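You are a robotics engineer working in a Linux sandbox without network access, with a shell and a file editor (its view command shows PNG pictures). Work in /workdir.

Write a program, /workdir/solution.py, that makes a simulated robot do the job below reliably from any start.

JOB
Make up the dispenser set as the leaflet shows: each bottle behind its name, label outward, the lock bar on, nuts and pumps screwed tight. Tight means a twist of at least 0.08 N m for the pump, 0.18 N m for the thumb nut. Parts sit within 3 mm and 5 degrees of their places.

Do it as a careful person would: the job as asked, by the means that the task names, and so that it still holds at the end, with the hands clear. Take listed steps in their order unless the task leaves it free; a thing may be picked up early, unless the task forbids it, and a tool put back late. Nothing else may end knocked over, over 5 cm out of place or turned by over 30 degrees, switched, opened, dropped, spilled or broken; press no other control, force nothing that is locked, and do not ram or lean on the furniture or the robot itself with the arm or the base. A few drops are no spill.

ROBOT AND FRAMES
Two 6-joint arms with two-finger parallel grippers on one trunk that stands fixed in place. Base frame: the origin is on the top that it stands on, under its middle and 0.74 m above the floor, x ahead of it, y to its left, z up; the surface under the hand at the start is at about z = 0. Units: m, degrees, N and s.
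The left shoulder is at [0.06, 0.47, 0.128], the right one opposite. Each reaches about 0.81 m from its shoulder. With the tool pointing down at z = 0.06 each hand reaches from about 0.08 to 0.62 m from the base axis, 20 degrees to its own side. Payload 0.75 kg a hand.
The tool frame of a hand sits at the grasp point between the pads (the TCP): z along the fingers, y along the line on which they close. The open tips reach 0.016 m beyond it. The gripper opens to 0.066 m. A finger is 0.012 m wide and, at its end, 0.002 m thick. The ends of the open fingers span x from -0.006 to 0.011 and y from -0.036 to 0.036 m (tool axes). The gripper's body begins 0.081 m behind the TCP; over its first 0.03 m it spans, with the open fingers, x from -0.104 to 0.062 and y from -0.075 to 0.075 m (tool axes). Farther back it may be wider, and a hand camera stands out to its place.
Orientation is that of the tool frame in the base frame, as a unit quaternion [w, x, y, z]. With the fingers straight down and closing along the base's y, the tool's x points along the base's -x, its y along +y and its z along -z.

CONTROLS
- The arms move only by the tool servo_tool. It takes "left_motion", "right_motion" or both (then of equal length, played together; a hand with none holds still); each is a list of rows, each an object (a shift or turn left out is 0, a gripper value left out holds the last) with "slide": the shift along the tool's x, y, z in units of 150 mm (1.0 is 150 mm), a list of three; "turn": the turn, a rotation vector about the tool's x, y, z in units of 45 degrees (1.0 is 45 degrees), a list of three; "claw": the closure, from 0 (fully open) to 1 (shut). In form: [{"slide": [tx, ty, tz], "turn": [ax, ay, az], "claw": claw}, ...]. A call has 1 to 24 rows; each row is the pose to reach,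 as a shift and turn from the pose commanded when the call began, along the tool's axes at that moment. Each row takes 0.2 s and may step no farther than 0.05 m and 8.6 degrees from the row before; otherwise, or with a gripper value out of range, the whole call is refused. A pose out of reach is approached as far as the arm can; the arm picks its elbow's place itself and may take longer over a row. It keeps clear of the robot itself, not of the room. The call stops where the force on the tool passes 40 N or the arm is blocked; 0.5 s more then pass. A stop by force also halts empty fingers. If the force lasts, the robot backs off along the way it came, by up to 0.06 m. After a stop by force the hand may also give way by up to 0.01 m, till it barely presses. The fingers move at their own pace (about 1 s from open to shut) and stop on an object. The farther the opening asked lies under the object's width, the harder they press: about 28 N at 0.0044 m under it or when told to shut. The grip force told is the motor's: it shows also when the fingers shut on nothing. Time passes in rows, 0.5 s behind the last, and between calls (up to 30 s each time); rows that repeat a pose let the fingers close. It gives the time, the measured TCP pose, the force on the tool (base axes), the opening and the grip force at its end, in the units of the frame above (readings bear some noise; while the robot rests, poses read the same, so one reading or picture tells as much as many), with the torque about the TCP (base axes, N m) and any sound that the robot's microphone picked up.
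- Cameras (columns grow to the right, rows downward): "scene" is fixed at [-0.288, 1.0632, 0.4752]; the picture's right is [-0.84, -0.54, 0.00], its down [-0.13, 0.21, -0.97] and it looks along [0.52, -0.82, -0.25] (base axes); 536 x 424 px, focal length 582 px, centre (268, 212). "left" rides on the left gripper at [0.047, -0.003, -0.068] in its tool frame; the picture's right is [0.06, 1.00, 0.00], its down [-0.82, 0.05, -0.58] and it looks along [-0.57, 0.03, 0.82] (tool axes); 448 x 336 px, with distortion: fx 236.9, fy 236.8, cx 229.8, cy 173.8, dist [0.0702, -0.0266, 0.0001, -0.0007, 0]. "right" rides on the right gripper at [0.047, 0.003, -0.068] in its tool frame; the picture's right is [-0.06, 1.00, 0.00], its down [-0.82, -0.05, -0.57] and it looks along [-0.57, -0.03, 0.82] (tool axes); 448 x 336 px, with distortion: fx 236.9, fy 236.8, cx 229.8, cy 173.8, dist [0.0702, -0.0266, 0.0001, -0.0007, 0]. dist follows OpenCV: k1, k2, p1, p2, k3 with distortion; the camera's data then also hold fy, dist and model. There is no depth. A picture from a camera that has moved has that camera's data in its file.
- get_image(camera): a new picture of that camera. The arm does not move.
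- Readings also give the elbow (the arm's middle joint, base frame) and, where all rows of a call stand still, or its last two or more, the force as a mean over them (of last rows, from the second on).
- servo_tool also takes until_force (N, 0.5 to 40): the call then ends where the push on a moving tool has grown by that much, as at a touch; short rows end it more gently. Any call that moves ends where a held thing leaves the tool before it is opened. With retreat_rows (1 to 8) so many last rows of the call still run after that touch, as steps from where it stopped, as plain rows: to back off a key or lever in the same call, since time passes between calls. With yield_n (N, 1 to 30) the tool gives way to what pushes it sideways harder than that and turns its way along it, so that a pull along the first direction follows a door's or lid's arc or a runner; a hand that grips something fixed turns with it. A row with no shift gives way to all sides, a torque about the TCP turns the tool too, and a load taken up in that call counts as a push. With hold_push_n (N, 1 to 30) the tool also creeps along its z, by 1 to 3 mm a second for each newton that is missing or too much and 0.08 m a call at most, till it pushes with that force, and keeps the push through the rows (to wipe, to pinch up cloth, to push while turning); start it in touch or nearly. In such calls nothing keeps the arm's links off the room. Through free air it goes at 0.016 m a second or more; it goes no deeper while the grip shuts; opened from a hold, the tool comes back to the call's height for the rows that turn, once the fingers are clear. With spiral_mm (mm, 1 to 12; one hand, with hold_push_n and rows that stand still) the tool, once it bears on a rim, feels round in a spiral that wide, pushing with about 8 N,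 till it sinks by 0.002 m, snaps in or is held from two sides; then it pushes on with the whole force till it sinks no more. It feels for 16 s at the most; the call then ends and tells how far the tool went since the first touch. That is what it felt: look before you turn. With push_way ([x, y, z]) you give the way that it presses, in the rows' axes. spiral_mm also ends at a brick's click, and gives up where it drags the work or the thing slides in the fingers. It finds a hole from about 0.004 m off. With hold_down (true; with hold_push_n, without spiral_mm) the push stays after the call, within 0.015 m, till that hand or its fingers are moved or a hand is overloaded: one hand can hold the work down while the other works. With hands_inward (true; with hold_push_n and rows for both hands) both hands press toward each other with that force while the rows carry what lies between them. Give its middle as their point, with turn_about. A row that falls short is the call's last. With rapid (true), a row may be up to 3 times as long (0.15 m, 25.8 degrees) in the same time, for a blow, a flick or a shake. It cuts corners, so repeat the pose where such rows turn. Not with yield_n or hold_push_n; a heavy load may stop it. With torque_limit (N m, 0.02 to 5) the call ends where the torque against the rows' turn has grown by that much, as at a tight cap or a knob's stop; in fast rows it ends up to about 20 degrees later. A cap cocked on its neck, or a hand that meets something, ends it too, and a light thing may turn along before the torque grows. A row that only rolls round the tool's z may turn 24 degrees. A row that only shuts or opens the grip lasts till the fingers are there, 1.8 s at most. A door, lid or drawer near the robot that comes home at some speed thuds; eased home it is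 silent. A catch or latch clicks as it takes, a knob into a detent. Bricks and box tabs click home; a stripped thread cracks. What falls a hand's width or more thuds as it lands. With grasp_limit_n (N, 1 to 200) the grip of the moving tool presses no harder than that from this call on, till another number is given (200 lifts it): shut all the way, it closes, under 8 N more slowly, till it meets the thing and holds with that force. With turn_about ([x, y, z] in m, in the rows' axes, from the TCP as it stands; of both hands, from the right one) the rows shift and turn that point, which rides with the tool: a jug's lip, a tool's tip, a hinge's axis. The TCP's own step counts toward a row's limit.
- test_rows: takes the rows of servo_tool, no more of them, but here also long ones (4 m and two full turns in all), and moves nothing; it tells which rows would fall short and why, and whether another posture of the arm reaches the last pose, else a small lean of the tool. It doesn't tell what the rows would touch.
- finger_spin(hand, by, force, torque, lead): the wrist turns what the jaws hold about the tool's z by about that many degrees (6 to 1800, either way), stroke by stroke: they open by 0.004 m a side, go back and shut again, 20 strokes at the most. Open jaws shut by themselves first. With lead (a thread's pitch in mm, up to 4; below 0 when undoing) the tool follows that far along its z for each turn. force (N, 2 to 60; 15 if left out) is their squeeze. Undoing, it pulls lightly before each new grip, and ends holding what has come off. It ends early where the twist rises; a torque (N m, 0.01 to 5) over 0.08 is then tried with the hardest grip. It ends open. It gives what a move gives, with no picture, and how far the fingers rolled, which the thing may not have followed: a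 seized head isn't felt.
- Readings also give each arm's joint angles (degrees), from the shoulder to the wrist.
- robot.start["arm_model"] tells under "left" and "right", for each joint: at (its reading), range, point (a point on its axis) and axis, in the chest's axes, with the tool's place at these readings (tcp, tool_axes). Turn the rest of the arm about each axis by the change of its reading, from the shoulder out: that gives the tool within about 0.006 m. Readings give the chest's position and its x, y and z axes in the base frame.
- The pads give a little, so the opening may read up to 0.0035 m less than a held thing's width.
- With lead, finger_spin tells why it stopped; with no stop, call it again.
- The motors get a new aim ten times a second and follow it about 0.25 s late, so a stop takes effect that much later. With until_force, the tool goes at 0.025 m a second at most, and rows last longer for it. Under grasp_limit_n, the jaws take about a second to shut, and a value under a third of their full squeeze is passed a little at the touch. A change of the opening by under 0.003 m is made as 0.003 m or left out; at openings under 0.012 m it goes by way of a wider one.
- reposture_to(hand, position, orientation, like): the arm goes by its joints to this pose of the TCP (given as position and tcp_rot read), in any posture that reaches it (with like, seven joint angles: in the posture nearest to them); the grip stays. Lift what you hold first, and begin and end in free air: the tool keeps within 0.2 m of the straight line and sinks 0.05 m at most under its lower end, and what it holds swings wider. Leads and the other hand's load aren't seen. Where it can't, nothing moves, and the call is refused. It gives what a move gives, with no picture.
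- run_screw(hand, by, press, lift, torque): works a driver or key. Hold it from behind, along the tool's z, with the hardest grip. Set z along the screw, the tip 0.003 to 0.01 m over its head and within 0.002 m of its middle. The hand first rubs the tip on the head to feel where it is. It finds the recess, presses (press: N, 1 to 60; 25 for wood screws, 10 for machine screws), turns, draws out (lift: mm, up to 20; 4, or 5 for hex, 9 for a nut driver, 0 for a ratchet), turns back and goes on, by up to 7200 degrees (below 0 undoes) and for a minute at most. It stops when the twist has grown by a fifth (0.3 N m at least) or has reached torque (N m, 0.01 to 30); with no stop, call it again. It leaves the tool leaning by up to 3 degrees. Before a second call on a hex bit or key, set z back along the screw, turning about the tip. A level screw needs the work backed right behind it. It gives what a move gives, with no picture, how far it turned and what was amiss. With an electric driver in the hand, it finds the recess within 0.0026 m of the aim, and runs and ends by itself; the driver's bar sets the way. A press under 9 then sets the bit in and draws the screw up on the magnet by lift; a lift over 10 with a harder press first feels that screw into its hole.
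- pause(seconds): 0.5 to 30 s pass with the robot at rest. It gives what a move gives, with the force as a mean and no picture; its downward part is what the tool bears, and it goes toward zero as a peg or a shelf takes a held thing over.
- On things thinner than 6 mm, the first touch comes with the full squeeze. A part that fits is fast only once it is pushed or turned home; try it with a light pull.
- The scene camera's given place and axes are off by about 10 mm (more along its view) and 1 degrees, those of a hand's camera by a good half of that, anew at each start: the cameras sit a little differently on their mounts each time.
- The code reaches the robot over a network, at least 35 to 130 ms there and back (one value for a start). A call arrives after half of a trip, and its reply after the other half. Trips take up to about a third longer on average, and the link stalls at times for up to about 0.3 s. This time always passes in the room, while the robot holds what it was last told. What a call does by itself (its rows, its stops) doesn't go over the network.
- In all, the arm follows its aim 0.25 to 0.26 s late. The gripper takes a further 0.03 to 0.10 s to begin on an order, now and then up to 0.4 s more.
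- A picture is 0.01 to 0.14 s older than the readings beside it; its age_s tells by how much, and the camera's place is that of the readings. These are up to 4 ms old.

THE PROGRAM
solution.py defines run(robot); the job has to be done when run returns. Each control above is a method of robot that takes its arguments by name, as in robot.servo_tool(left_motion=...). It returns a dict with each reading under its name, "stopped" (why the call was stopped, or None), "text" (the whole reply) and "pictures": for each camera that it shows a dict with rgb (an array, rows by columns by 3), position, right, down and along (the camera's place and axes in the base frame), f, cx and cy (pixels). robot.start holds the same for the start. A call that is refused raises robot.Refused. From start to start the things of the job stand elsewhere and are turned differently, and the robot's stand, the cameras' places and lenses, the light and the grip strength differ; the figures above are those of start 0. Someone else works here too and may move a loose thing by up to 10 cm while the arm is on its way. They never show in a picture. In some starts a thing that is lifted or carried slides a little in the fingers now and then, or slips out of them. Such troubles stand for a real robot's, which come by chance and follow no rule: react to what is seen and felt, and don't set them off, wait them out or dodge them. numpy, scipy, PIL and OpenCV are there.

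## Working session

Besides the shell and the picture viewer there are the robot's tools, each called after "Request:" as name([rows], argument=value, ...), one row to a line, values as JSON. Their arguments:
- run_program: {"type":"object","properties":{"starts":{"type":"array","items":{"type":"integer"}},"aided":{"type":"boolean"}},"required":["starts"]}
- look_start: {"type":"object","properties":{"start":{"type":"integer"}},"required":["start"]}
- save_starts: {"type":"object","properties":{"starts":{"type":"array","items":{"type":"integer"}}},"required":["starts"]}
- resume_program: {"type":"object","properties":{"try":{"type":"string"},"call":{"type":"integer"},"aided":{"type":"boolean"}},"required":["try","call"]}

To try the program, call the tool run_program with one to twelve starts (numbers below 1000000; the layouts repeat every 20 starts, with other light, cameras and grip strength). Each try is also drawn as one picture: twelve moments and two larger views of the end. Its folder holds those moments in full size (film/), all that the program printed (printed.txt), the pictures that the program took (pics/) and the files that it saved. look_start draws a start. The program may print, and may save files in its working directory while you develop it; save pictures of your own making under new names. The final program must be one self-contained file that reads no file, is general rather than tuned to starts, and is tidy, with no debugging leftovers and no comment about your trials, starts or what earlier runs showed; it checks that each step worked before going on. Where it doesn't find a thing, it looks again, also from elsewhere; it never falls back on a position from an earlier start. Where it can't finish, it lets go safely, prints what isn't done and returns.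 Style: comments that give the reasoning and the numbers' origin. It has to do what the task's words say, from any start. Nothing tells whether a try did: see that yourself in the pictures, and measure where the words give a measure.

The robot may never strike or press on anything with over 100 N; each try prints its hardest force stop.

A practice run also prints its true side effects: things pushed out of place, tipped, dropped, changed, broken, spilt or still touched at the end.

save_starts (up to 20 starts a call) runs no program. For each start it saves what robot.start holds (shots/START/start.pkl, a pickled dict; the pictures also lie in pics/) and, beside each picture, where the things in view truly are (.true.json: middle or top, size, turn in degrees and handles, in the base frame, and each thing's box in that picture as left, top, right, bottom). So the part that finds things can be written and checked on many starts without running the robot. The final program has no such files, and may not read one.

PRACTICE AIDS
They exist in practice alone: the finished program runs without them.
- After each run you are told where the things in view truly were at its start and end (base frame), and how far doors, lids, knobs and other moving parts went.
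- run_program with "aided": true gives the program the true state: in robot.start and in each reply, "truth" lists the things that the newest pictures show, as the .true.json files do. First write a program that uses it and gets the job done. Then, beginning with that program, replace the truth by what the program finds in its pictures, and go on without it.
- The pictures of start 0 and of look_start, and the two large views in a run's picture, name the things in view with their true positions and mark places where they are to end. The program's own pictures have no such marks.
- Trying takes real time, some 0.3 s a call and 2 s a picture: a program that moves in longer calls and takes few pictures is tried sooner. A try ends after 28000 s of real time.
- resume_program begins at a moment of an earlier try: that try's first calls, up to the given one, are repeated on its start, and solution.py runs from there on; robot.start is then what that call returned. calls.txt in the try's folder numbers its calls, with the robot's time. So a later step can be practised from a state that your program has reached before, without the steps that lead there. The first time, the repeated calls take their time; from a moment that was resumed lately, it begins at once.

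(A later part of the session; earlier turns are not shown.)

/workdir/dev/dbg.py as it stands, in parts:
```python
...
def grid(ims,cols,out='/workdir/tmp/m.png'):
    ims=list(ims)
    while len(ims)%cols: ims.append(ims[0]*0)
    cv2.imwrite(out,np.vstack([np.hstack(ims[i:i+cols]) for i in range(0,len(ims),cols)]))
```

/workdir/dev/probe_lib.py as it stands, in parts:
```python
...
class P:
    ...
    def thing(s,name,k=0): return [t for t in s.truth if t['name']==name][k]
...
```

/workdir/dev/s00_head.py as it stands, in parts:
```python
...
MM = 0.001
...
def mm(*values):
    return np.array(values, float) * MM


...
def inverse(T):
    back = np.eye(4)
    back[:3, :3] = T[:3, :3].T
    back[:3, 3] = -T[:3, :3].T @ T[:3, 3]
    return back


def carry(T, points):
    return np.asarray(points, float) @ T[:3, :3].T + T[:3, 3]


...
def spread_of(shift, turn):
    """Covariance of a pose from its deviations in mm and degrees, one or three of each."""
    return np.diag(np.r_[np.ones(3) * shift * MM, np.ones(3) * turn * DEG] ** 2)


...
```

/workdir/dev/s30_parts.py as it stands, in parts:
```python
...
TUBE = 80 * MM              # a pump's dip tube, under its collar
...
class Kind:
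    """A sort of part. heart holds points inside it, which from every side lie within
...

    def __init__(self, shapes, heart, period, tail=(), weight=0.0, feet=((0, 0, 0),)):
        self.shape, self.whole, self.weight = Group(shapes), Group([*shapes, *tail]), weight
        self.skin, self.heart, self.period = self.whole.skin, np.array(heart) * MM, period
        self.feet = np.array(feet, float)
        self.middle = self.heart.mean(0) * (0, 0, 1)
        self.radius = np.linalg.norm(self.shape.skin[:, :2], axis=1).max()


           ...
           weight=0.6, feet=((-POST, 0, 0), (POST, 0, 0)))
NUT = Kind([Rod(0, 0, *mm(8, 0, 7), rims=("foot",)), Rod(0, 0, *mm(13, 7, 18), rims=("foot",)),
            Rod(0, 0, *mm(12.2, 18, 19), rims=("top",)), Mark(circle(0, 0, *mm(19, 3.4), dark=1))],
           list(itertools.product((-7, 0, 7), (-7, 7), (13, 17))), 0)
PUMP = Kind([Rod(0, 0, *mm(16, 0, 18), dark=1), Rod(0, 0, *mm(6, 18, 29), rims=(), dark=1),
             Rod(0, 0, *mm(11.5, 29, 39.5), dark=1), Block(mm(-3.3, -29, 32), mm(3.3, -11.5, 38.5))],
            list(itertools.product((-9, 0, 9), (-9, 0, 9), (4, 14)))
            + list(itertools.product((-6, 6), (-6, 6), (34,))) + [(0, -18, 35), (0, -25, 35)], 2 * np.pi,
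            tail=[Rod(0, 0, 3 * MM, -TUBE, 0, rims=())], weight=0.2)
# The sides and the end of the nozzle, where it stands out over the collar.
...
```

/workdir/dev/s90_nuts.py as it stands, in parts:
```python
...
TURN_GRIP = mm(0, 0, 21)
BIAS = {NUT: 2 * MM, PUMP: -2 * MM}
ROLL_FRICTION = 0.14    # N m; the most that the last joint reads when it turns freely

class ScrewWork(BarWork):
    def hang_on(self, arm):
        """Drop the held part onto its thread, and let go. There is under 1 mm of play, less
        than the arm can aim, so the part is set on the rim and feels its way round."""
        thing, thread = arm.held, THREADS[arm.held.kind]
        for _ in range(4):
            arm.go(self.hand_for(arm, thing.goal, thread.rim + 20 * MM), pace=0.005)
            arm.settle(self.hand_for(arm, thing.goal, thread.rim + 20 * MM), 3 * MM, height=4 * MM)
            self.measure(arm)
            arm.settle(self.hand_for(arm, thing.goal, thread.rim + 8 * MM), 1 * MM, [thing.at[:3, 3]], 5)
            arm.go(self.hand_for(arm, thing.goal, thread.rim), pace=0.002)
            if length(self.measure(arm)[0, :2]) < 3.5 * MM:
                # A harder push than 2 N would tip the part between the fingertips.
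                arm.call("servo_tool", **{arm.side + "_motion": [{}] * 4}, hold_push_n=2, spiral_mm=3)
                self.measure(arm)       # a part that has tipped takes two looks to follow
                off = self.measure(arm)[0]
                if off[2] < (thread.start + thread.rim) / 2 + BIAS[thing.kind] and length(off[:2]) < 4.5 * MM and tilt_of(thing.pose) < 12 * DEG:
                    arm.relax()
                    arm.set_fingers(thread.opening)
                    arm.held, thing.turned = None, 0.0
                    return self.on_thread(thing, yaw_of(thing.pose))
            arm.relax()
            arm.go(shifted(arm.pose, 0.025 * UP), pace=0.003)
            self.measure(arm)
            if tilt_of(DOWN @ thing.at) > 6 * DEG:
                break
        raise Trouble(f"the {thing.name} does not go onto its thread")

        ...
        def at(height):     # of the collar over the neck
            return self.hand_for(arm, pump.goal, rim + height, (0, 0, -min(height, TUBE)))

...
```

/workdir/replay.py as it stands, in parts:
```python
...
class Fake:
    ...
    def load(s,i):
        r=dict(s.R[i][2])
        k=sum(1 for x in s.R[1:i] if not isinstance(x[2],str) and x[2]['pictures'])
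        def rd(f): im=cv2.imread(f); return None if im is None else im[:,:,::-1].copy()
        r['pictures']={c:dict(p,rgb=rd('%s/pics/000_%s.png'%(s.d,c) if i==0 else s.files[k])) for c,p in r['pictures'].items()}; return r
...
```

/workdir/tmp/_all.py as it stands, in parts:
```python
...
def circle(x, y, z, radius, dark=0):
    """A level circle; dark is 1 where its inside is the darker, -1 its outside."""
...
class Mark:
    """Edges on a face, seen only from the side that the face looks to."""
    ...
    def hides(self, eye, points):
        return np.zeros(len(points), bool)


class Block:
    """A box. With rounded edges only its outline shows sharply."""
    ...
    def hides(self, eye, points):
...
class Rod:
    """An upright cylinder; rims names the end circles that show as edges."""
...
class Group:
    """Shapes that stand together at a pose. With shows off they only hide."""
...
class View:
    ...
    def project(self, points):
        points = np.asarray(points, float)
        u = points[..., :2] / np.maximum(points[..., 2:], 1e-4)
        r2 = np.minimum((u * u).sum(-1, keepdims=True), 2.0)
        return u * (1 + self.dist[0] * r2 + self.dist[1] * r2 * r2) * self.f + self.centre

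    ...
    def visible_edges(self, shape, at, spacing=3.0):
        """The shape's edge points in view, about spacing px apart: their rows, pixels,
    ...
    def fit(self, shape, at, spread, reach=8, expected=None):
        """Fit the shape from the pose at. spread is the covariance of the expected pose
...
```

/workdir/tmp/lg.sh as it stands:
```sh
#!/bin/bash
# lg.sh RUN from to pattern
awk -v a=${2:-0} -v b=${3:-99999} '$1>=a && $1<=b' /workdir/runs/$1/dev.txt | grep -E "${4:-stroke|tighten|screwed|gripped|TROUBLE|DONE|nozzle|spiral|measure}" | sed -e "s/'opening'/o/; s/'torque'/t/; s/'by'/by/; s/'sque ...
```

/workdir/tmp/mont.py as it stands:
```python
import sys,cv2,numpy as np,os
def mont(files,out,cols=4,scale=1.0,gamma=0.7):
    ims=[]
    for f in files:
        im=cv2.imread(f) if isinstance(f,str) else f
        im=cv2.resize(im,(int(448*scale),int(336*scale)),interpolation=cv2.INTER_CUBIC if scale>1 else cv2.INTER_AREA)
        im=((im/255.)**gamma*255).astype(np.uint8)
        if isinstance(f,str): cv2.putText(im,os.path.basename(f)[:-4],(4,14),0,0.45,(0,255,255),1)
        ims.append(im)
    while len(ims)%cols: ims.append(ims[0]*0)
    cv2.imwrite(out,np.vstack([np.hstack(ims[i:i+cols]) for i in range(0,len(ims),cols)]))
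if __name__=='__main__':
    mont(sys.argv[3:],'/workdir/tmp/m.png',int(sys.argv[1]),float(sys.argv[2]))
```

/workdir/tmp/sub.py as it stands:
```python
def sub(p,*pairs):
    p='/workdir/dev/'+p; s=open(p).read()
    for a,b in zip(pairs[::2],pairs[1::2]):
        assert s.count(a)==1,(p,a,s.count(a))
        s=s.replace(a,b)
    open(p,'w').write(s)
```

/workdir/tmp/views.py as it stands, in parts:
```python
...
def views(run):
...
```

View /workdir/tmp/m.png

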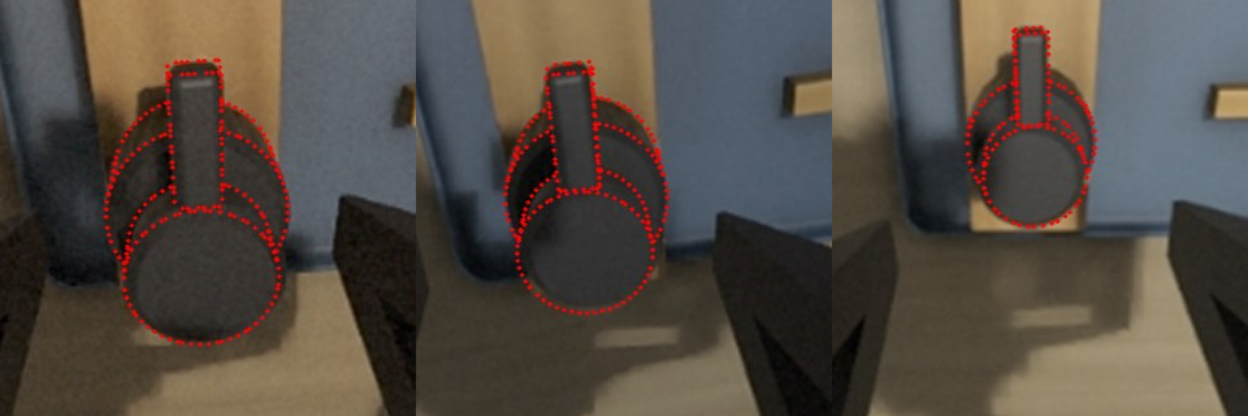

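```bash
cd /workdir; cat dev/dbg.py | head -30; cat > tmp/p1.py <<'E'
import sys; sys.path.insert(0,'/workdir/tmp')
from views import *
class Sil(Group):
    def edges(self, eye):
        rows=super().edges(eye)
        return rows[~self.hides(eye, 2*rows[:,:3]-eye)]
def P(sil,top=1.5,rc=16,rh=11.5,tail=False):
    sh=[Rod(0,0,*mm(rc,0,18),dark=1),Rod(0,0,*mm(6,18,29),rims=(),dark=1),
        Rod(0,0,*mm(rh,29,39.5-top),dark=1)]+([Rod(0,0,*mm(rh-top,39.5-top,39.5),rims=('top',),dark=1)] if top else [])+[Block(mm(-3.3,-29,32),mm(3.3,-11.5,38.5),rounding=top*MM*.6)]
    if tail: sh.append(Rod(0,0,3*MM,-TUBE,0,rims=()))
    return (Sil if sil else Group)(sh)
res={}
for run in ('046_start107','046_start101','046_start106','046_start100','046_start102'):
    for c,v in views(run).items():
        for e in v.entries:
            if e['name']!='pump' or e['side']!='right': continue
            cls='hand' if e['inhand'] else 'placed' if e['placed'] else 'rack'
            row=[]
            for sil,top in((0,0),(1,0),(0,1.5),(1,1.5)):
                f=v.fit(P(sil,top,tail=cls=='hand'),e['at'],spread_of(3,(1,1,3)),8)
                d=(f.at[:3,3]-e['at'][:3,3])@e['at'][:3,:3]*1000
                row.append([f.match,f.count,*d])
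            res.setdefault((run[-3:],cls),[]).append(row)
for k,r in res.items():
    r=np.array(r); print(k,len(r))
    for i in range(4): print('   m %.2f min %.2f n %.0f d %s sd %s'%(r[:,i,0].mean(),r[:,i,0].min(),r[:,i,1].mean(),r[:,i,2:].mean(0).round(1),r[:,i,2:].std(0).round(1)))
E
python3 tmp/p1.py
```

```text
import sys,os,pickle,json,glob,time
sys.path.insert(0,'/workdir/tmp')
import numpy as np, cv2
from mont import mont
np.set_printoptions(suppress=True,precision=2,linewidth=220)
def load(*names):
    src=''.join(open(f).read() for f in sorted(glob.glob('/workdir/dev/s[0-9][0-9]_*.py')) if not names or os.path.basename(f)[1:3] in names)
    g={}; exec(compile(src,'/workdir/tmp/_all.py','exec'),g); open('/workdir/tmp/_all.py','w').write(src); return g
def draw(v,items,s=2,text='',gamma=0.7):
    im=cv2.resize(((v.rgb[:,:,::-1]/255.)**gamma*255).astype(np.uint8),None,fx=s,fy=s,interpolation=cv2.INTER_CUBIC)
    for shape,at,col in items:
        rows,px,n,sg=v.visible_edges(shape,at)
        for p in px: cv2.circle(im,tuple(np.rint(((p+.5)*s-.5)*16).astype(int)),int(7*s),col,-1,cv2.LINE_AA,4)
    cv2.putText(im,text,(4,im.shape[0]-6),0,0.25*s+0.1,(0,255,255),1)
    return im
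def grid(ims,cols,out='/workdir/tmp/m.png'):
    ims=list(ims)
    while len(ims)%cols: ims.append(ims[0]*0)
    cv2.imwrite(out,np.vstack([np.hstack(ims[i:i+cols]) for i in range(0,len(ims),cols)]))
('107', 'rack') 13
   m 0.64 min 0.57 n 167 d [ 0.  -0.  -0.3] sd [0.3 0.2 0.8]
   m 0.77 min 0.68 n 93 d [ 0.2 -0.2  0.8] sd [0.4 0.6 1.3]
   m 0.65 min 0.59 n 196 d [ 0.2 -0.   2.1] sd [0.4 0.7 1.3]
   m 0.77 min 0.70 n 84 d [ 0.2 -0.1  1.3] sd [0.4 0.7 1.3]
('107', 'hand') 21
   m 0.62 min 0.50 n 185 d [-0.1 -0.   0. ] sd [0.1 0.  0. ]
   m 0.77 min 0.50 n 98 d [-0.   0.2  0.4] sd [0.1 0.2 0.2]
   m 0.61 min 0.52 n 242 d [-0.   0.7  2.2] sd [0.1 0.1 0.2]
   m 0.77 min 0.54 n 103 d [0.  0.6 1.7] sd [0.1 0.1 0.2]
('107', 'placed') 18
   m 0.49 min 0.38 n 247 d [-0.  -0.1  0.2] sd [0.1 0.1 0.3]
   m 0.66 min 0.58 n 136 d [-0.   0.1  0.7] sd [0.  0.2 0.3]
   m 0.54 min 0.46 n 299 d [-0.   0.2  1.9] sd [0.1 0.5 0.1]
   m 0.66 min 0.57 n 139 d [-0.   0.2  1.9] sd [0.  0.5 0.1]
('101', 'rack') 28
   m 0.64 min 0.48 n 166 d [ 0.1  0.1 -0.4] sd [0.2 0.2 0.9]
   m 0.78 min 0.61 n 84 d [ 0.2  0.2 -0.5] sd [0.2 0.2 0.9]
   m 0.66 min 0.59 n 196 d [ 0.3 -0.2  1.5] sd [0.2 0.3 0.9]
   m 0.79 min 0.65 n 80 d [ 0.2 -0.   0.7] sd [0.2 0.2 0.9]
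('101', 'hand') 14
   m 0.55 min 0.50 n 214 d [ 0.  -0.   0.1] sd [0.1 0.1 0. ]
   m 0.65 min 0.58 n 88 d [0.  0.  0.2] sd [0.1 0.1 0.2]
   m 0.59 min 0.56 n 245 d [-0.  -0.8  2.5] sd [0.1 0.1 0.1]
   m 0.79 min 0.71 n 96 d [-0.  -0.7  2.4] sd [0.1 0.1 0.1]
('101', 'placed') 12
   m 0.55 min 0.52 n 243 d [-0.  -0.  -0.1] sd [0.1 0.1 0.1]
   m 0.70 min 0.62 n 122 d [-0.  -0.1  0.2] sd [0.1 0.4 0.3]
   m 0.58 min 0.55 n 278 d [-0.  -0.3  1.8] sd [0.1 0.8 0.1]
   m 0.75 min 0.72 n 129 d [-0.  -0.3  1.6] sd [0.1 0.7 0.1]
('106', 'rack') 23
   m 0.61 min 0.48 n 164 d [-0.  -0.   0.2] sd [0.3 0.5 1.2]
   m 0.72 min 0.54 n 85 d [-0.1 -0.   0.2] sd [0.4 0.5 1.7]
   m 0.61 min 0.47 n 192 d [ 0.1 -0.4  3.2] sd [0.5 0.6 1.9]
   m 0.76 min 0.58 n 80 d [0.1 0.  1.5] sd [0.4 0.7 1.5]
('106', 'hand') 7
   m 0.55 min 0.51 n 222 d [-0.1 -0.1  0. ] sd [0.1 0.1 0.1]
   m 0.71 min 0.67 n 89 d [-0.1 -0.   0.2] sd [0.1 0.2 0.3]
   m 0.58 min 0.52 n 253 d [-0.1 -0.9  2.4] sd [0.1 0.1 0.1]
   m 0.79 min 0.74 n 101 d [-0.1 -0.8  2.3] sd [0.1 0.1 0.1]
('106', 'placed') 6
   m 0.55 min 0.49 n 242 d [ 0.  -0.  -0.1] sd [0.  0.1 0.2]
   m 0.67 min 0.56 n 126 d [-0.   0.   0.2] sd [0.  0.1 0.3]
   m 0.59 min 0.54 n 289 d [ 0.  -0.2  1.8] sd [0.1 0.6 0.1]
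   m 0.74 min 0.72 n 132 d [ 0.  -0.2  1.7] sd [0.1 0.5 0.1]
('100', 'rack') 16
   m 0.62 min 0.48 n 179 d [-0.1  0.1 -0.5] sd [0.2 0.1 0.7]
   m 0.77 min 0.63 n 98 d [ 0.1  0.1 -0.1] sd [0.1 0.1 0.5]
   m 0.63 min 0.48 n 215 d [ 0.4 -0.2  1.9] sd [0.1 0.2 0.4]
   m 0.77 min 0.61 n 92 d [0.1 0.  0.9] sd [0.1 0.1 0.6]
('102', 'rack') 15
   m 0.60 min 0.47 n 186 d [ 0.   0.1 -0.5] sd [0.2 0.2 1.2]
   m 0.76 min 0.68 n 96 d [ 0.3  0.2 -0.7] sd [0.2 0.1 0.9]
   m 0.63 min 0.53 n 210 d [ 0.5 -0.1  0.7] sd [0.1 0.1 0.4]
   m 0.77 min 0.71 n 87 d [0.2 0.1 0.3] sd [0.2 0.1 0.3]
```

```bash
cd /workdir; cat > tmp/p2.py <<'E'
import sys; sys.path.insert(0,'/workdir/tmp')
from views import *
class Sil(Group):
    def edges(self, eye):
        rows=super().edges(eye)
        return rows[~self.hides(eye, 2*rows[:,:3]-eye)]
def P(p,tail=False):
    sh=[Rod(0,0,*mm(p['rc'],0,p['hc']),dark=1),Rod(0,0,*mm(p['rs'],p['hc'],p['z0']),rims=(),dark=1),
        Rod(0,0,*mm(p['rh'],p['z0'],p['z1']),dark=1),Rod(0,0,*mm(p['rt'],p['z1'],p['z2']),rims=('top',),dark=1),Block(mm(-p['w'],-p['l'],p['n0']),mm(p['w'],-9,p['n1']),rounding=p['nr']*MM)]
    if tail: sh.append(Rod(0,0,3*MM,-TUBE,0,rims=()))
    return Sil(sh)
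p=dict(rc=16,hc=18,rs=6,z0=29,rh=11.5,z1=38,rt=10,z2=39.5,w=3.3,l=29,n0=32,n1=38.5,nr=.9)
data=[]
for run in ('046_start107','046_start101','046_start106','046_start100','046_start102'):
    for c,v in views(run).items():
        for e in v.entries[-1:]:
            if e['name']=='pump' and e['at'][2,3]<0.16: data.append([v,e['at'],e['inhand']])
data=data[::3]; print(len(data))
def score(p,keep=False):
    S={t:P(p,t) for t in(0,1)}; out=[]
    for d in data:
        f=d[0].fit(S[int(d[2])],d[1],spread_of(3,(1,1,3)),2); out.append(f.match)
        if keep: d[1]=f.at
    return np.mean(out)
for d in data: d[1]=d[0].fit(P(p,d[2]),d[1],spread_of(3,(1,1,3)),8).at
best=score(p,True); print(best)
for step in(.6,.3,.3):
    for k in p:
        if k in('rc','rs'): continue
        for s in(1,-1):
            ok=False
            while True:
                q=dict(p); q[k]+=s*step
                if q['nr']<0.1: break
                m=score(q)
                if m>best+3e-4: p,best,ok=q,score(q,True),True
                else: break
            if ok: break
    print(round(best,3),{k:round(v,1) for k,v in p.items()},flush=True)
out=[]
for v,at,t in data[::len(data)//10][:10]:
    half,s=50,3; c=np.rint(v.project(carry(at,mm(0,0,20)))).astype(int)
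    im=np.pad(((v.rgb[:,:,::-1]/255)**.6*255).astype(np.uint8),((half*2,)*2,(half*2,)*2,(0,0)))[c[1]+half:c[1]+3*half,c[0]+half:c[0]+3*half]
    im=cv2.resize(im,None,fx=s,fy=s,interpolation=cv2.INTER_CUBIC)
    for q in v.visible_edges(P(p,t),at)[1]: cv2.circle(im,tuple(np.rint((q-c+half+.5)*s-.5).astype(int)),1,(0,255,0),-1)
    out.append(im)
grid(out,5)
E
time python3 tmp/p2.py
```

```text
27
0.7428374074349904
0.796 {'rc': 16, 'hc': 17.4, 'rs': 6, 'z0': 27.8, 'rh': 12.1, 'z1': 37.4, 'rt': 10, 'z2': 39.5, 'w': 3.3, 'l': 29, 'n0': 31.4, 'n1': 38.5, 'nr': 0.9}
0.801 {'rc': 16, 'hc': 17.7, 'rs': 6, 'z0': 28.1, 'rh': 12.1, 'z1': 37.4, 'rt': 10.3, 'z2': 39.5, 'w': 3.3, 'l': 29, 'n0': 31.4, 'n1': 38.2, 'nr': 0.9}
0.804 {'rc': 16, 'hc': 18.0, 'rs': 6, 'z0': 28.1, 'rh': 12.1, 'z1': 37.4, 'rt': 10.3, 'z2': 39.5, 'w': 3.3, 'l': 29, 'n0': 31.1, 'n1': 38.2, 'nr': 0.9}
real	0m17.895s
user	0m17.286s
sys	0m0.800s
```

View /workdir/tmp/m.png

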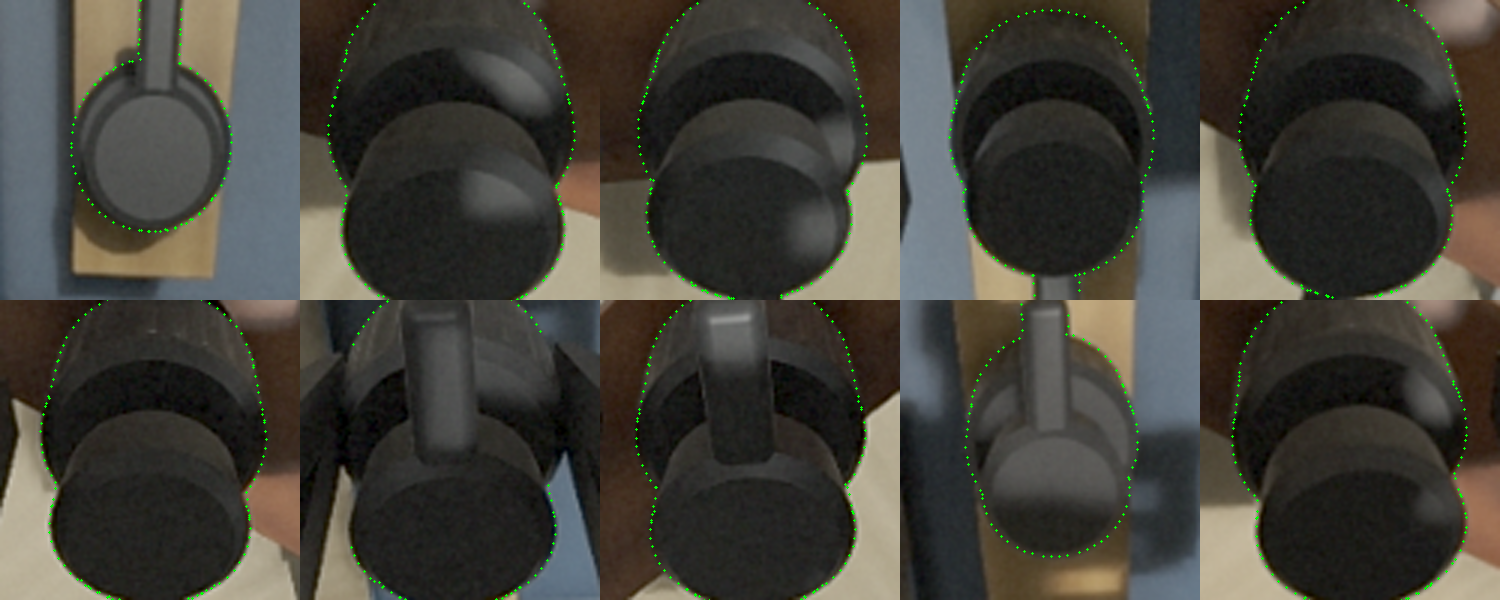

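```bash
cd /workdir; python3 - <<'E'
import json,glob
f=sorted(glob.glob('shots/1/pics/*.true.json'))[0]
d=json.load(open(f))
for t in (d if isinstance(d,list) else d.get('things',d)): print({k:v for k,v in t.items() if k!='box'})
E
cat > tmp/p3.py <<'E'
import sys; sys.path.insert(0,'/workdir/tmp')
from views import *
def P(p):
    return Group([Rod(0,0,*mm(p['rh'],0,p['z0']),rims=('foot',)),Rod(0,0,*mm(p['r'],p['z0'],p['z1']),rims=('foot',)),
            Rod(0,0,*mm(p['rt'],p['z1'],p['z2']),rims=('top',)),Mark(circle(0,0,*mm(p['z2'],p['ri']),dark=1))])
p=dict(rh=8,z0=7,r=13,z1=17,rt=12.2,z2=18,ri=3.4)
data=[]
for run in ('046_start107','046_start101','046_start106','046_start100','046_start102'):
    for c,v in views(run).items():
        for e in v.entries[-2:]:
            if e['name']=='thumb nut' and e['at'][2,3]<0.2: data.append([v,e['at'],e['inhand'],e['placed']])
data=[d for d in data if d[3]][::6]+[d for d in data if not d[3]][::2]; print(len(data))
def score(p,keep=False):
    S=P(p); out=[]
    for d in data:
        f=d[0].fit(S,d[1],spread_of(3,(1,1,3)),2); out.append(f.match)
        if keep: d[1]=f.at
    return np.mean(out)
old=[d[1] for d in data]
for d in data: d[1]=d[0].fit(P(p),d[1],spread_of(3,(1,1,3)),8).at
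best=score(p,True); print(best)
for step in(.6,.3,.2):
    for k in p:
        if k in('r','z2'): continue
        for s in(1,-1):
            ok=False
            while True:
                q=dict(p); q[k]+=s*step
                m=score(q)
                if m>best+3e-4: p,best,ok=q,score(q,True),True
                else: break
            if ok: break
    print(round(best,3),{k:round(v,1) for k,v in p.items()},flush=True)
print(np.mean([(inverse(o)@d[1])[2,3] for o,d in zip(old,data)])*1000)
out=[]
for v,at,t,_ in data[::len(data)//10][:10]:
    half,s=37,4; c=np.rint(v.project(carry(at,mm(0,0,10)))).astype(int)
    im=np.pad(((v.rgb[:,:,::-1]/255)**.6*255).astype(np.uint8),((half*2,)*2,(half*2,)*2,(0,0)))[c[1]+half:c[1]+3*half,c[0]+half:c[0]+3*half]
    im=cv2.resize(im,None,fx=s,fy=s,interpolation=cv2.INTER_CUBIC)
    for q in v.visible_edges(P(p),at)[1]: cv2.circle(im,tuple(np.rint((q-c+half+.5)*s-.5).astype(int)),1,(0,255,0),-1)
    out.append(im)
grid(out,5)
E
time python3 tmp/p3.py
```

```text
{'name': 'dispenser stand', 'centre': [0.319, 0.011, 0.064], 'size': [0.274, 0.08, 0.128], 'yaw': -6.0, 'tilt': 0, 'foot_top_z': [0.0, 0.128]}
{'name': 'shampoo bottle', 'centre': [0.38, 0.36, 0.068], 'size': [0.048, 0.048, 0.123], 'yaw': -92.0, 'tilt': 0, 'foot_top_z': [0.006, 0.129]}
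{'name': 'conditioner bottle', 'centre': [0.48, 0.356, 0.068], 'size': [0.048, 0.048, 0.123], 'yaw': -92.0, 'tilt': 0, 'foot_top_z': [0.006, 0.129]}
{'name': 'body wash bottle', 'centre': [0.28, 0.364, 0.068], 'size': [0.048, 0.048, 0.123], 'yaw': -92.0, 'tilt': 0, 'foot_top_z': [0.006, 0.129]}
{'name': 'lock bar', 'centre': [0.377, -0.172, 0.024], 'size': [0.274, 0.044, 0.008], 'yaw': -8.0, 'tilt': 0, 'foot_top_z': [0.02, 0.028]}
{'name': 'pump', 'centre': [0.274, -0.249, 0.074], 'size': [0.032, 0.045, 0.12], 'yaw': -98.0, 'tilt': 0, 'foot_top_z': [0.014, 0.134]}
{'name': 'pump', 'centre': [0.358, -0.26, 0.074], 'size': [0.032, 0.045, 0.12], 'yaw': -98.0, 'tilt': 0, 'foot_top_z': [0.014, 0.134]}
{'name': 'pump', 'centre': [0.443, -0.271, 0.074], 'size': [0.032, 0.045, 0.12], 'yaw': -98.0, 'tilt': 0, 'foot_top_z': [0.014, 0.134]}
{'name': 'thumb nut', 'centre': [0.327, 0.277, 0.016], 'size': [0.026, 0.026, 0.019], 'yaw': -2.0, 'tilt': 0, 'foot_top_z': [0.006, 0.025]}
{'name': 'thumb nut', 'centre': [0.427, 0.273, 0.016], 'size': [0.026, 0.026, 0.019], 'yaw': -2.0, 'tilt': 0, 'foot_top_z': [0.006, 0.025]}
{'name': 'blue pump tray', 'centre': [0.371, -0.216, 0.047], 'size': [0.2, 0.31, 0.094], 'yaw': -98.0, 'tilt': 0, 'foot_top_z': [0.0, 0.094]}
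{'name': 'blue bottle tray', 'centre': [0.379, 0.325, 0.007], 'size': [0.2, 0.31, 0.014], 'yaw': -92.0, 'tilt': 0, 'foot_top_z': [0.0, 0.014]}
{'name': 'dispenser leaflet', 'centre': [0.684, 0.057, 0.133], 'size': [0.42, 0.193, 0.265], 'yaw': -91.0, 'tilt': 0, 'foot_top_z': [0.0, 0.265]}
53
0.7459670878781816
0.851 {'rh': 9.8, 'z0': 6.4, 'r': 13, 'z1': 21.8, 'rt': 12.2, 'z2': 18, 'ri': 3.4}
0.851 {'rh': 9.8, 'z0': 6.4, 'r': 13, 'z1': 21.8, 'rt': 12.2, 'z2': 18, 'ri': 3.4}
0.851 {'rh': 9.8, 'z0': 6.4, 'r': 13, 'z1': 21.8, 'rt': 12.2, 'z2': 18, 'ri': 3.4}
-0.9092876974171866
real	0m16.099s
user	0m15.080s
sys	0m1.176s
```

View /workdir/tmp/m.png

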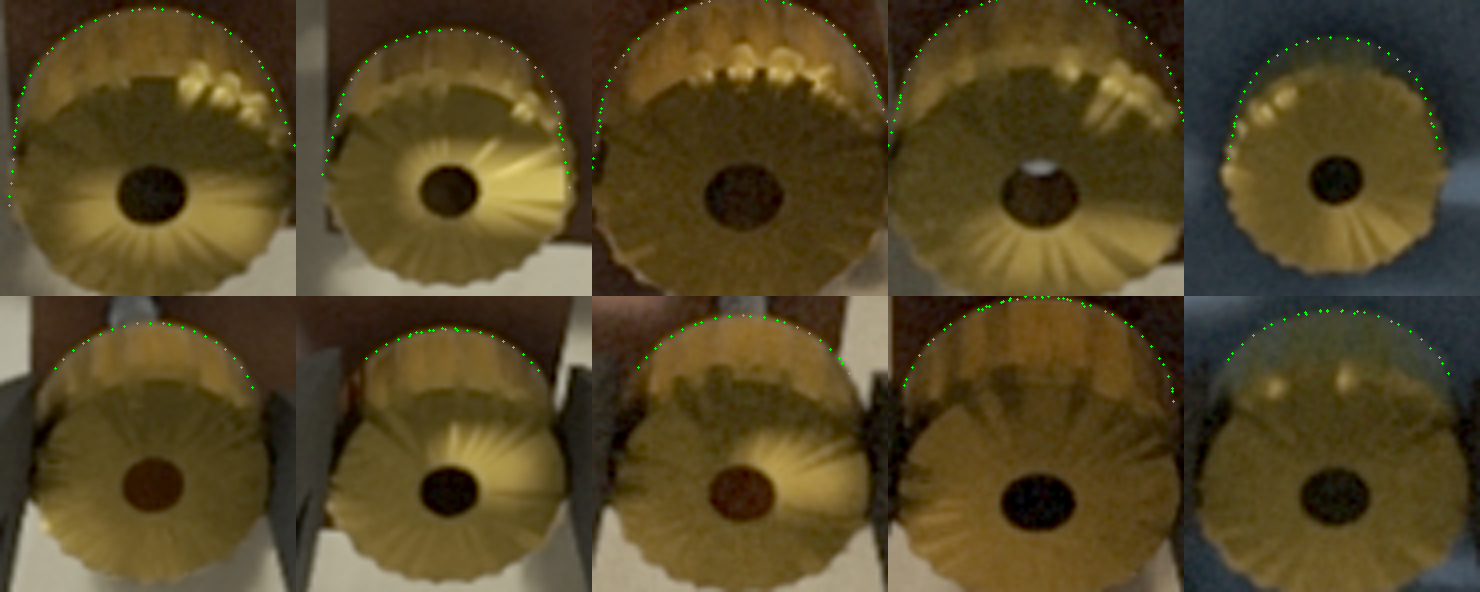

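```bash
cd /workdir; sed -i "s/z1=17,rt=12.2,z2=18/z1=18,rt=12.2,z2=19/; s/                m=score(q)/                if q['z1']>18.6 or q['rt']>13: break\n                m=score(q)/; s/if k in('r','z2')/if k in('r','z2','rh')/" tmp/p3.py; python3 tmp/p3.py
```

```text
53
0.7621579124496758
0.764 {'rh': 8, 'z0': 7, 'r': 13, 'z1': 18.6, 'rt': 12.2, 'z2': 19, 'ri': 3.4}
0.769 {'rh': 8, 'z0': 6.7, 'r': 13, 'z1': 18.6, 'rt': 12.5, 'z2': 19, 'ri': 3.4}
0.784 {'rh': 8, 'z0': 7.1, 'r': 13, 'z1': 18.4, 'rt': 12.5, 'z2': 19, 'ri': 3.2}
-0.43778974813488347
```

View /workdir/tmp/m.png

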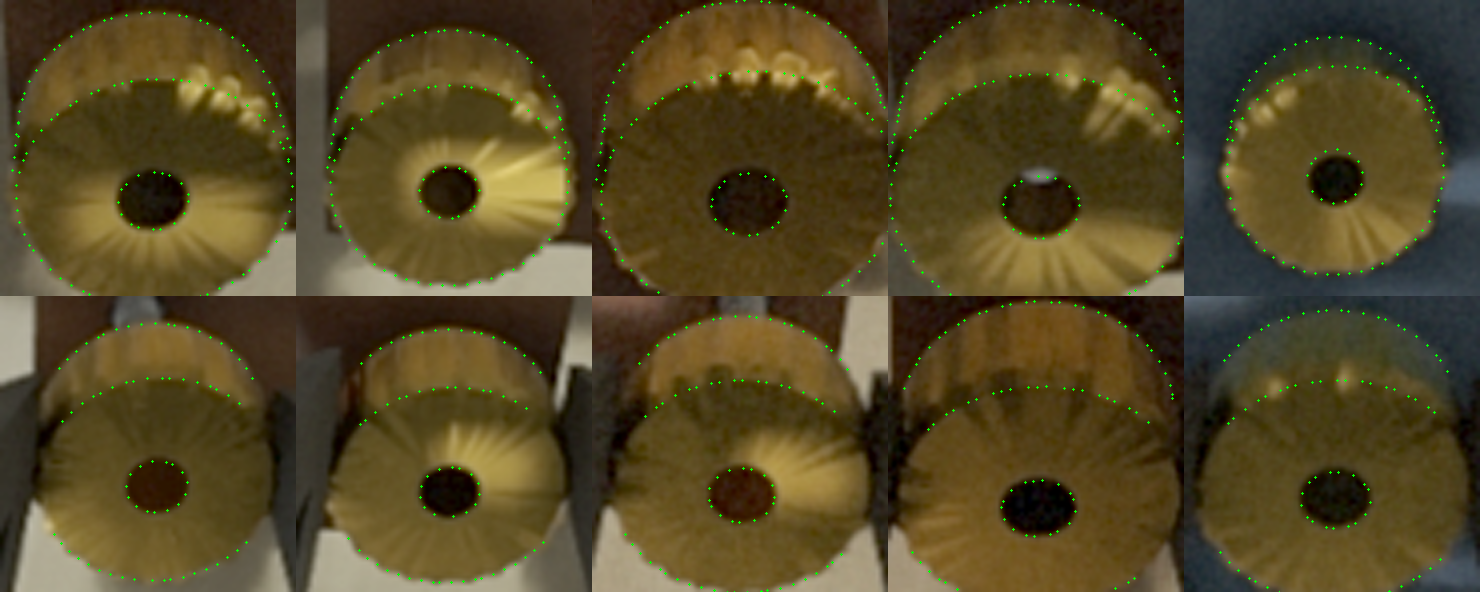

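```bash
cd /workdir; python3 - <<'E'
import sys; sys.path.insert(0,'tmp')
from sub import sub
open('dev/s10_shapes.py','a').write('''

class Outline(Group):
    """Shapes of one dark colour, of which only the edges against the background show."""

    def edges(self, eye):
        rows = super().edges(eye)
        return rows[~self.hides(eye, 2 * rows[:, :3] - eye)]
''')
sub('s30_parts.py','tail=(), weight=0.0, feet=((0, 0, 0),)):\n        self.shape, self.whole, self.weight = Group(shapes), Group([*shapes, *tail]), weight',
 'tail=(), weight=0.0, feet=((0, 0, 0),), group=Group):\n        self.shape, self.whole, self.weight = group(shapes), group([*shapes, *tail]), weight',
'''Rod(0, 0, *mm(13, 7, 18), rims=("foot",)),
            Rod(0, 0, *mm(12.2, 18, 19), rims=("top",)), Mark(circle(0, 0, *mm(19, 3.4), dark=1))],''',
'''Rod(0, 0, *mm(13.2, 7, 18.4), rims=("foot",)),
            Rod(0, 0, *mm(12.7, 18.4, 19), rims=("top",)), Mark(circle(0, 0, *mm(19, 3.25), dark=1))],''',
'''PUMP = Kind([Rod(0, 0, *mm(16, 0, 18), dark=1), Rod(0, 0, *mm(6, 18, 29), rims=(), dark=1),
             Rod(0, 0, *mm(11.5, 29, 39.5), dark=1), Block(mm(-3.3, -29, 32), mm(3.3, -11.5, 38.5))],''',
'''PUMP = Kind([Rod(0, 0, *mm(16, 0, 17.5), dark=1), Rod(0, 0, *mm(6, 17.5, 28), rims=(), dark=1),
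             Rod(0, 0, *mm(12.1, 28, 37.4), dark=1), Rod(0, 0, *mm(10.3, 37.4, 39.5), rims=("top",), dark=1),
             Block(mm(-3.3, -29, 31), mm(3.3, -9, 38.2), rounding=1 * MM)],''',
'weight=0.2)','weight=0.2, group=Outline)')
sub('s90_nuts.py','BIAS = {NUT: 2 * MM, PUMP: -2 * MM}\n','',' + BIAS[thing.kind] and',' and')
E
tmp/lg.sh 046_start105 216 231 . 330 | grep -v "^... *  l OK" ; echo; tmp/lg.sh 046_start107 50 58 . 330| grep -v "^... *  l OK"; for s in 100 101 102 106 107; do echo == $s; tmp/lg.sh 046_start$s 0 999 "tighten|screwed|SPIRAL|spiral" 130 | sed 's/CALL servo_tool {hold_push_n: 2, spiral_mm: 3}//'; done | head -60
```

```text
216 l go [395.1 284.4 172.0] hd -29 lean 0 off [-3.7 0.5 -10.5] [0.7 1.4 -0.2] F [-3.2 0.9 -0.6] lag [-0.2 -0.5 -0.7 0.0 0.1 -0.3] mv [-14.7 13.3 2.9 4.5 -13.8 -66.1] 
218 l go [395.2 284.7 60.7] hd -30 lean 0 off [-3.4 1.5 -5.6] [0.6 1.0 -0.5] F [0.1 -0.3 1.6] lag [-0.1 -0.3 -0.0 -0.1 -0.3 0.1] mv [-0.1 6.8 12.6 -0.3 -19.9 -1.1] 
220 l go [394.9 284.3 30.7] hd -30 lean 0 off [-3.5 2.0 -5.7] [0.4 0.9 0.1] F [0.9 -0.2 3.1] lag [0.2 -0.3 -0.1 -0.2 -0.1 0.4] mv [0.1 3.0 2.4 -0.1 -5.8 0.4] 
221 l go [394.9 284.3 30.7] hd -30 lean 0 off [-3.2 2.2 -5.8] [0.4 0.9 0.1] F [-0.3 0.6 -3.2] lag [0.2 -1.1 -0.8 -0.2 0.0 0.2] mv [-0.0 0.0 -0.0 0.0 -0.0 -0.0] 
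222 l go [394.9 284.3 30.7] hd -30 lean 0 off [-2.4 1.9 -4.9] [0.4 0.8 0.1] F [-1.2 0.4 -3.5] lag [0.3 -1.4 -0.9 -0.2 -0.0 0.4] mv [-0.0 -0.0 -0.2 -0.0 0.1 0.0] 
223 l go [394.9 284.3 30.7] hd -30 lean 0 off [-0.9 1.2 -3.4] [0.3 0.4 0.2] F [0.6 1.0 -3.8] lag [0.3 -1.5 -1.0 -0.1 0.0 0.1] mv [0.0 -0.2 -0.1 -0.1 -0.2 0.2] 
224 l go [394.9 284.3 30.7] hd -30 lean 0 off [-0.6 0.2 -1.3] [-0.0 0.2 0.2] F [0.6 -0.5 -3.1] lag [0.3 -1.5 -1.0 -0.1 0.2 -0.5] mv [0.0 -0.3 -0.1 0.2 0.1 -0.1] 
225 gripped {o: 0.0247, sq: 29.9}
226 l go [394.4 284.2 60.6] hd -30 lean 0 off [-0.4 0.9 -1.4] [0.2 0.3 0.1] F [1.0 0.3 -4.1] lag [0.2 -1.6 -1.0 -0.1 0.0 -0.2] mv [-0.1 -2.8 -2.2 -0.1 5.4 0.1] 
227 hold {steady: 0.7634, slid: 0.749}
228 CALL servo_tool {} t 342.7 stopped in row 5 (left hand): the held thing left the tool; the commanded pose is now the measured one
228 l go [352.0 29.6 181.5] hd -78 lean 1 off [42.0 256.2 -44.2] [1.7 1.3 48.2] F [-0.3 -0.1 -0.3] lag [0.1 -0.6 -0.3 -0.1 0.0 -0.1] mv [-0.1 -5.6 -8.4 -0.1 14.2 0.2] stopped in row 5 (left hand): the held thing left the tool; the commanded pose is now the measured one
228 TROUBLE {text: the left arm was stopped: stopped in row 5 (left hand): the held thing left the tool; the commanded pose i}
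229 CALL reposture_to {hand: left, position: [0.3970628945057644, 0.27373261042496544, 0.14652326226477713], orientation: [0.017306302942225484, 0.2525134767527728, 0.9670820535254829, -0.02626285752986444], like: [28.964728235290462, 5.898968574022642, 0.0, 98.51003599454293, 2.5349543253292777, 72.98610518312438, -1.0385998765
231 l go [393.7 286.2 172.1] hd -30 lean 1 off [-0.6 0.7 -6.1] [0.5 0.8 0.0] F [1.0 0.2 -3.3] lag [0.1 -1.6 -1.0 0.0 0.2 -0.2] mv [-0.0 -0.8 -4.6 -0.1 6.3 0.0] 

 50 l go [362.4 348.0 98.3] hd 4 lean 0 off [-3.4 0.3 -4.3] [0.4 0.9 -0.1] F [0.8 -1.5 2.9] lag [-0.3 -0.0 -0.0 0.1 -0.3 -0.4] mv [-0.0 1.8 3.9 0.4 -5.8 -0.6] 
 51 l go [362.4 348.0 98.3] hd 4 lean 0 off [-3.3 -0.1 -3.9] [0.2 0.9 -0.1] F [-1.6 0.4 -1.8] lag [-0.3 -0.8 -0.7 -0.1 -0.3 -0.0] mv [-0.0 -0.0 -0.0 0.1 0.0 -0.1] 
 52 l go [362.4 348.0 98.3] hd 4 lean 0 off [-1.0 -0.3 -2.5] [0.3 0.6 -0.0] F [0.0 -0.8 -2.8] lag [-0.3 -1.1 -0.6 -0.1 -0.4 0.0] mv [-0.0 0.1 -0.4 -0.2 0.0 0.2] 
 53 l go [362.4 348.0 98.3] hd 4 lean 0 off [0.7 -0.1 -0.8] [-0.0 -0.1 -0.1] F [4.6 -2.4 -0.7] lag [-0.2 -1.0 -0.1 -0.0 -0.1 -0.3] mv [-0.1 -0.4 0.1 0.0 -0.5 -0.3] 
 54 gripped {o: 0.0475, sq: 33.4}
 55 CALL servo_tool {} t 94.9 stopped in row 3 (left hand): the held thing left the tool; the commanded pose is now the measured one
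 55 l go [362.9 348.2 127.4] hd 4 lean 0 off [0.4 0.6 3.7] [-0.1 -0.6 -0.1] F [0.3 -0.6 0.4] lag [-0.1 -1.3 -0.5 -0.0 -0.1 0.0] mv [-0.1 -2.8 -3.6 -0.1 5.9 -0.1] stopped in row 3 (left hand): the held thing left the tool; the commanded pose is now the measured one
 55 TROUBLE {text: the left arm was stopped: stopped in row 3 (left hand): the held thing left the tool; the commanded pose i}
 56 CALL reposture_to {hand: left, position: [0.3619947172505918, 0.34968118542038407, 0.13457059016332315], orientation: [0.010743326734926143, -0.05550260938322791, 0.9983875871325064, 0.005125148002858272], like: [22.32901595465511, -4.009450515181641, 0.0, 112.94390929579221, -1.1067139598779485, 70.25072784641497, 29.008941
 58 l go [363.3 348.4 170.0] hd 4 lean 1 off [-1.8 0.4 -3.7] [0.4 0.8 -0.0] F [-0.5 -1.0 -3.3] lag [-0.2 -1.3 -0.8 -0.0 -0.2 -0.0] mv [0.1 -1.6 -5.2 -0.0 7.7 0.1] 
== 100
222 SPIRAL first touch: [0.0014, -0.0015, -0.0058] | stopped in row 4 (left hand): it sank and bears again, or is held from two si
293 tighten {twists: [0.0, 0.24, 0.29, 0.32, 0.33], friction: 0.09}
294 screwed {total: 2237.55}
324 SPIRAL first touch: [0.0006, 0.0028, -0.0062] | stopped in row 4 (left hand): it sank and bears again, or is held from two sid
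411 tighten {twists: [0.0, 0.19, 0.29, 0.25, 0.34], friction: 0.1}
412 screwed {total: 2459.0914}
== 101
323 SPIRAL first touch: [-0.0002, 0.0, -0.0058] | stopped in row 4 (left hand): it sank and bears again, or is held from two sides
391 tighten {twists: [0.0, 0.2, 0.24, 0.2, 0.19], friction: 0.09}
392 screwed {total: 2196.2578}
417 SPIRAL first touch: [-0.002, 0.0036, -0.006] | stopped in row 4 (left hand): it sank and bears again, or is held from two side
495 tighten {twists: [0.0, 0.18, 0.22, 0.21, 0.2], friction: 0.09}
496 screwed {total: 2198.37}
528 SPIRAL first touch: [-0.0004, -0.0039, 0.0001]
587 tighten {twists: [0.0, 0.14, 0.16, 0.21], friction: 0.08}
588 screwed {total: 741.585}
616 SPIRAL first touch: [-0.0007, 0.002, -0.0001]
676 tighten {twists: [0.0, 0.15, 0.16], friction: 0.1}
677 screwed {total: 765.8437}
== 102
252 SPIRAL first touch: [0.002, 0.001, -0.0062] | stopped in row 4 (left hand): it sank and bears again, or is held from two sides
322 tighten {twists: [0.0, 0.02, 0.07, 0.16, 0.21, 0.17, 0.14, 0.16], friction: 0.1}
323 screwed {total: 2290.7008}
369 SPIRAL first touch: [0.0003, 0.0042, -0.0002]
437 tighten {twists: [0.0, 0.17, 0.23, 0.16, 0.2], friction: 0.09}
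438 screwed {total: 2202.0505}
== 106
247 SPIRAL first touch: [-0.001, 0.0016, 0.0006]
311 tighten {twists: [0.0, 0.15, 0.2, 0.26, 0.29], friction: 0.09}
312 screwed {total: 2217.984}
339 SPIRAL first touch: [-0.0002, 0.0046, -0.0004]
382 tighten {twists: [0.0, 0.03, 0.01, 0.03, 0.03, 0.02, 0.02, 0.05, 0.03, 0.07, 0.05, 0.01], friction: 0.07}
435 tighten {twists: [0.0, 0.18, 0.24, 0.29, 0.35], friction: 0.07}
436 screwed {total: 2181.2516}
476 SPIRAL first touch: [-0.0007, 0.0019, 0.0004]
537 tighten {twists: [0.0, 0.35], friction: 0.08}
538 screwed {total: 737.1374}
== 107
253 SPIRAL first touch: [-0.0012, 0.0023, -0.006] | stopped in row 4 (left hand): it sank and bears again, or is held from two sid
318 tighten {twists: [0.0, 0.23, 0.3, 0.32, 0.26], friction: 0.1}
319 screwed {total: 2195.6821}
346 SPIRAL first touch: [0.0, 0.0008, -0.0053] | stopped in row 4 (left hand): it sank and bears again, or is held from two sides;
418 tighten {twists: [0.0, 0.2, 0.24, 0.31, 0.33], friction: 0.11}
419 screwed {total: 2193.3805}
456 SPIRAL first touch: [-0.0025, -0.0043, 0.0011]
525 tighten {twists: [0.0, 0.07, 0.13, 0.16, 0.17], friction: 0.08}
526 screwed {total: 720.1124}
555 SPIRAL first touch: [-0.0006, -0.0005, 0.0001]
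618 tighten {twists: [0.0, 0.14, 0.12, 0.12, 0.15], friction: 0.07}
619 screwed {total: 731.5866}
647 SPIRAL first touch: [0.0023, 0.0019, 0.0001]
713 tighten {twists: [0.0, 0.12, 0.07, 0.14, 0.31], friction: 0.08}
714 screwed {total: 721.2593}
```

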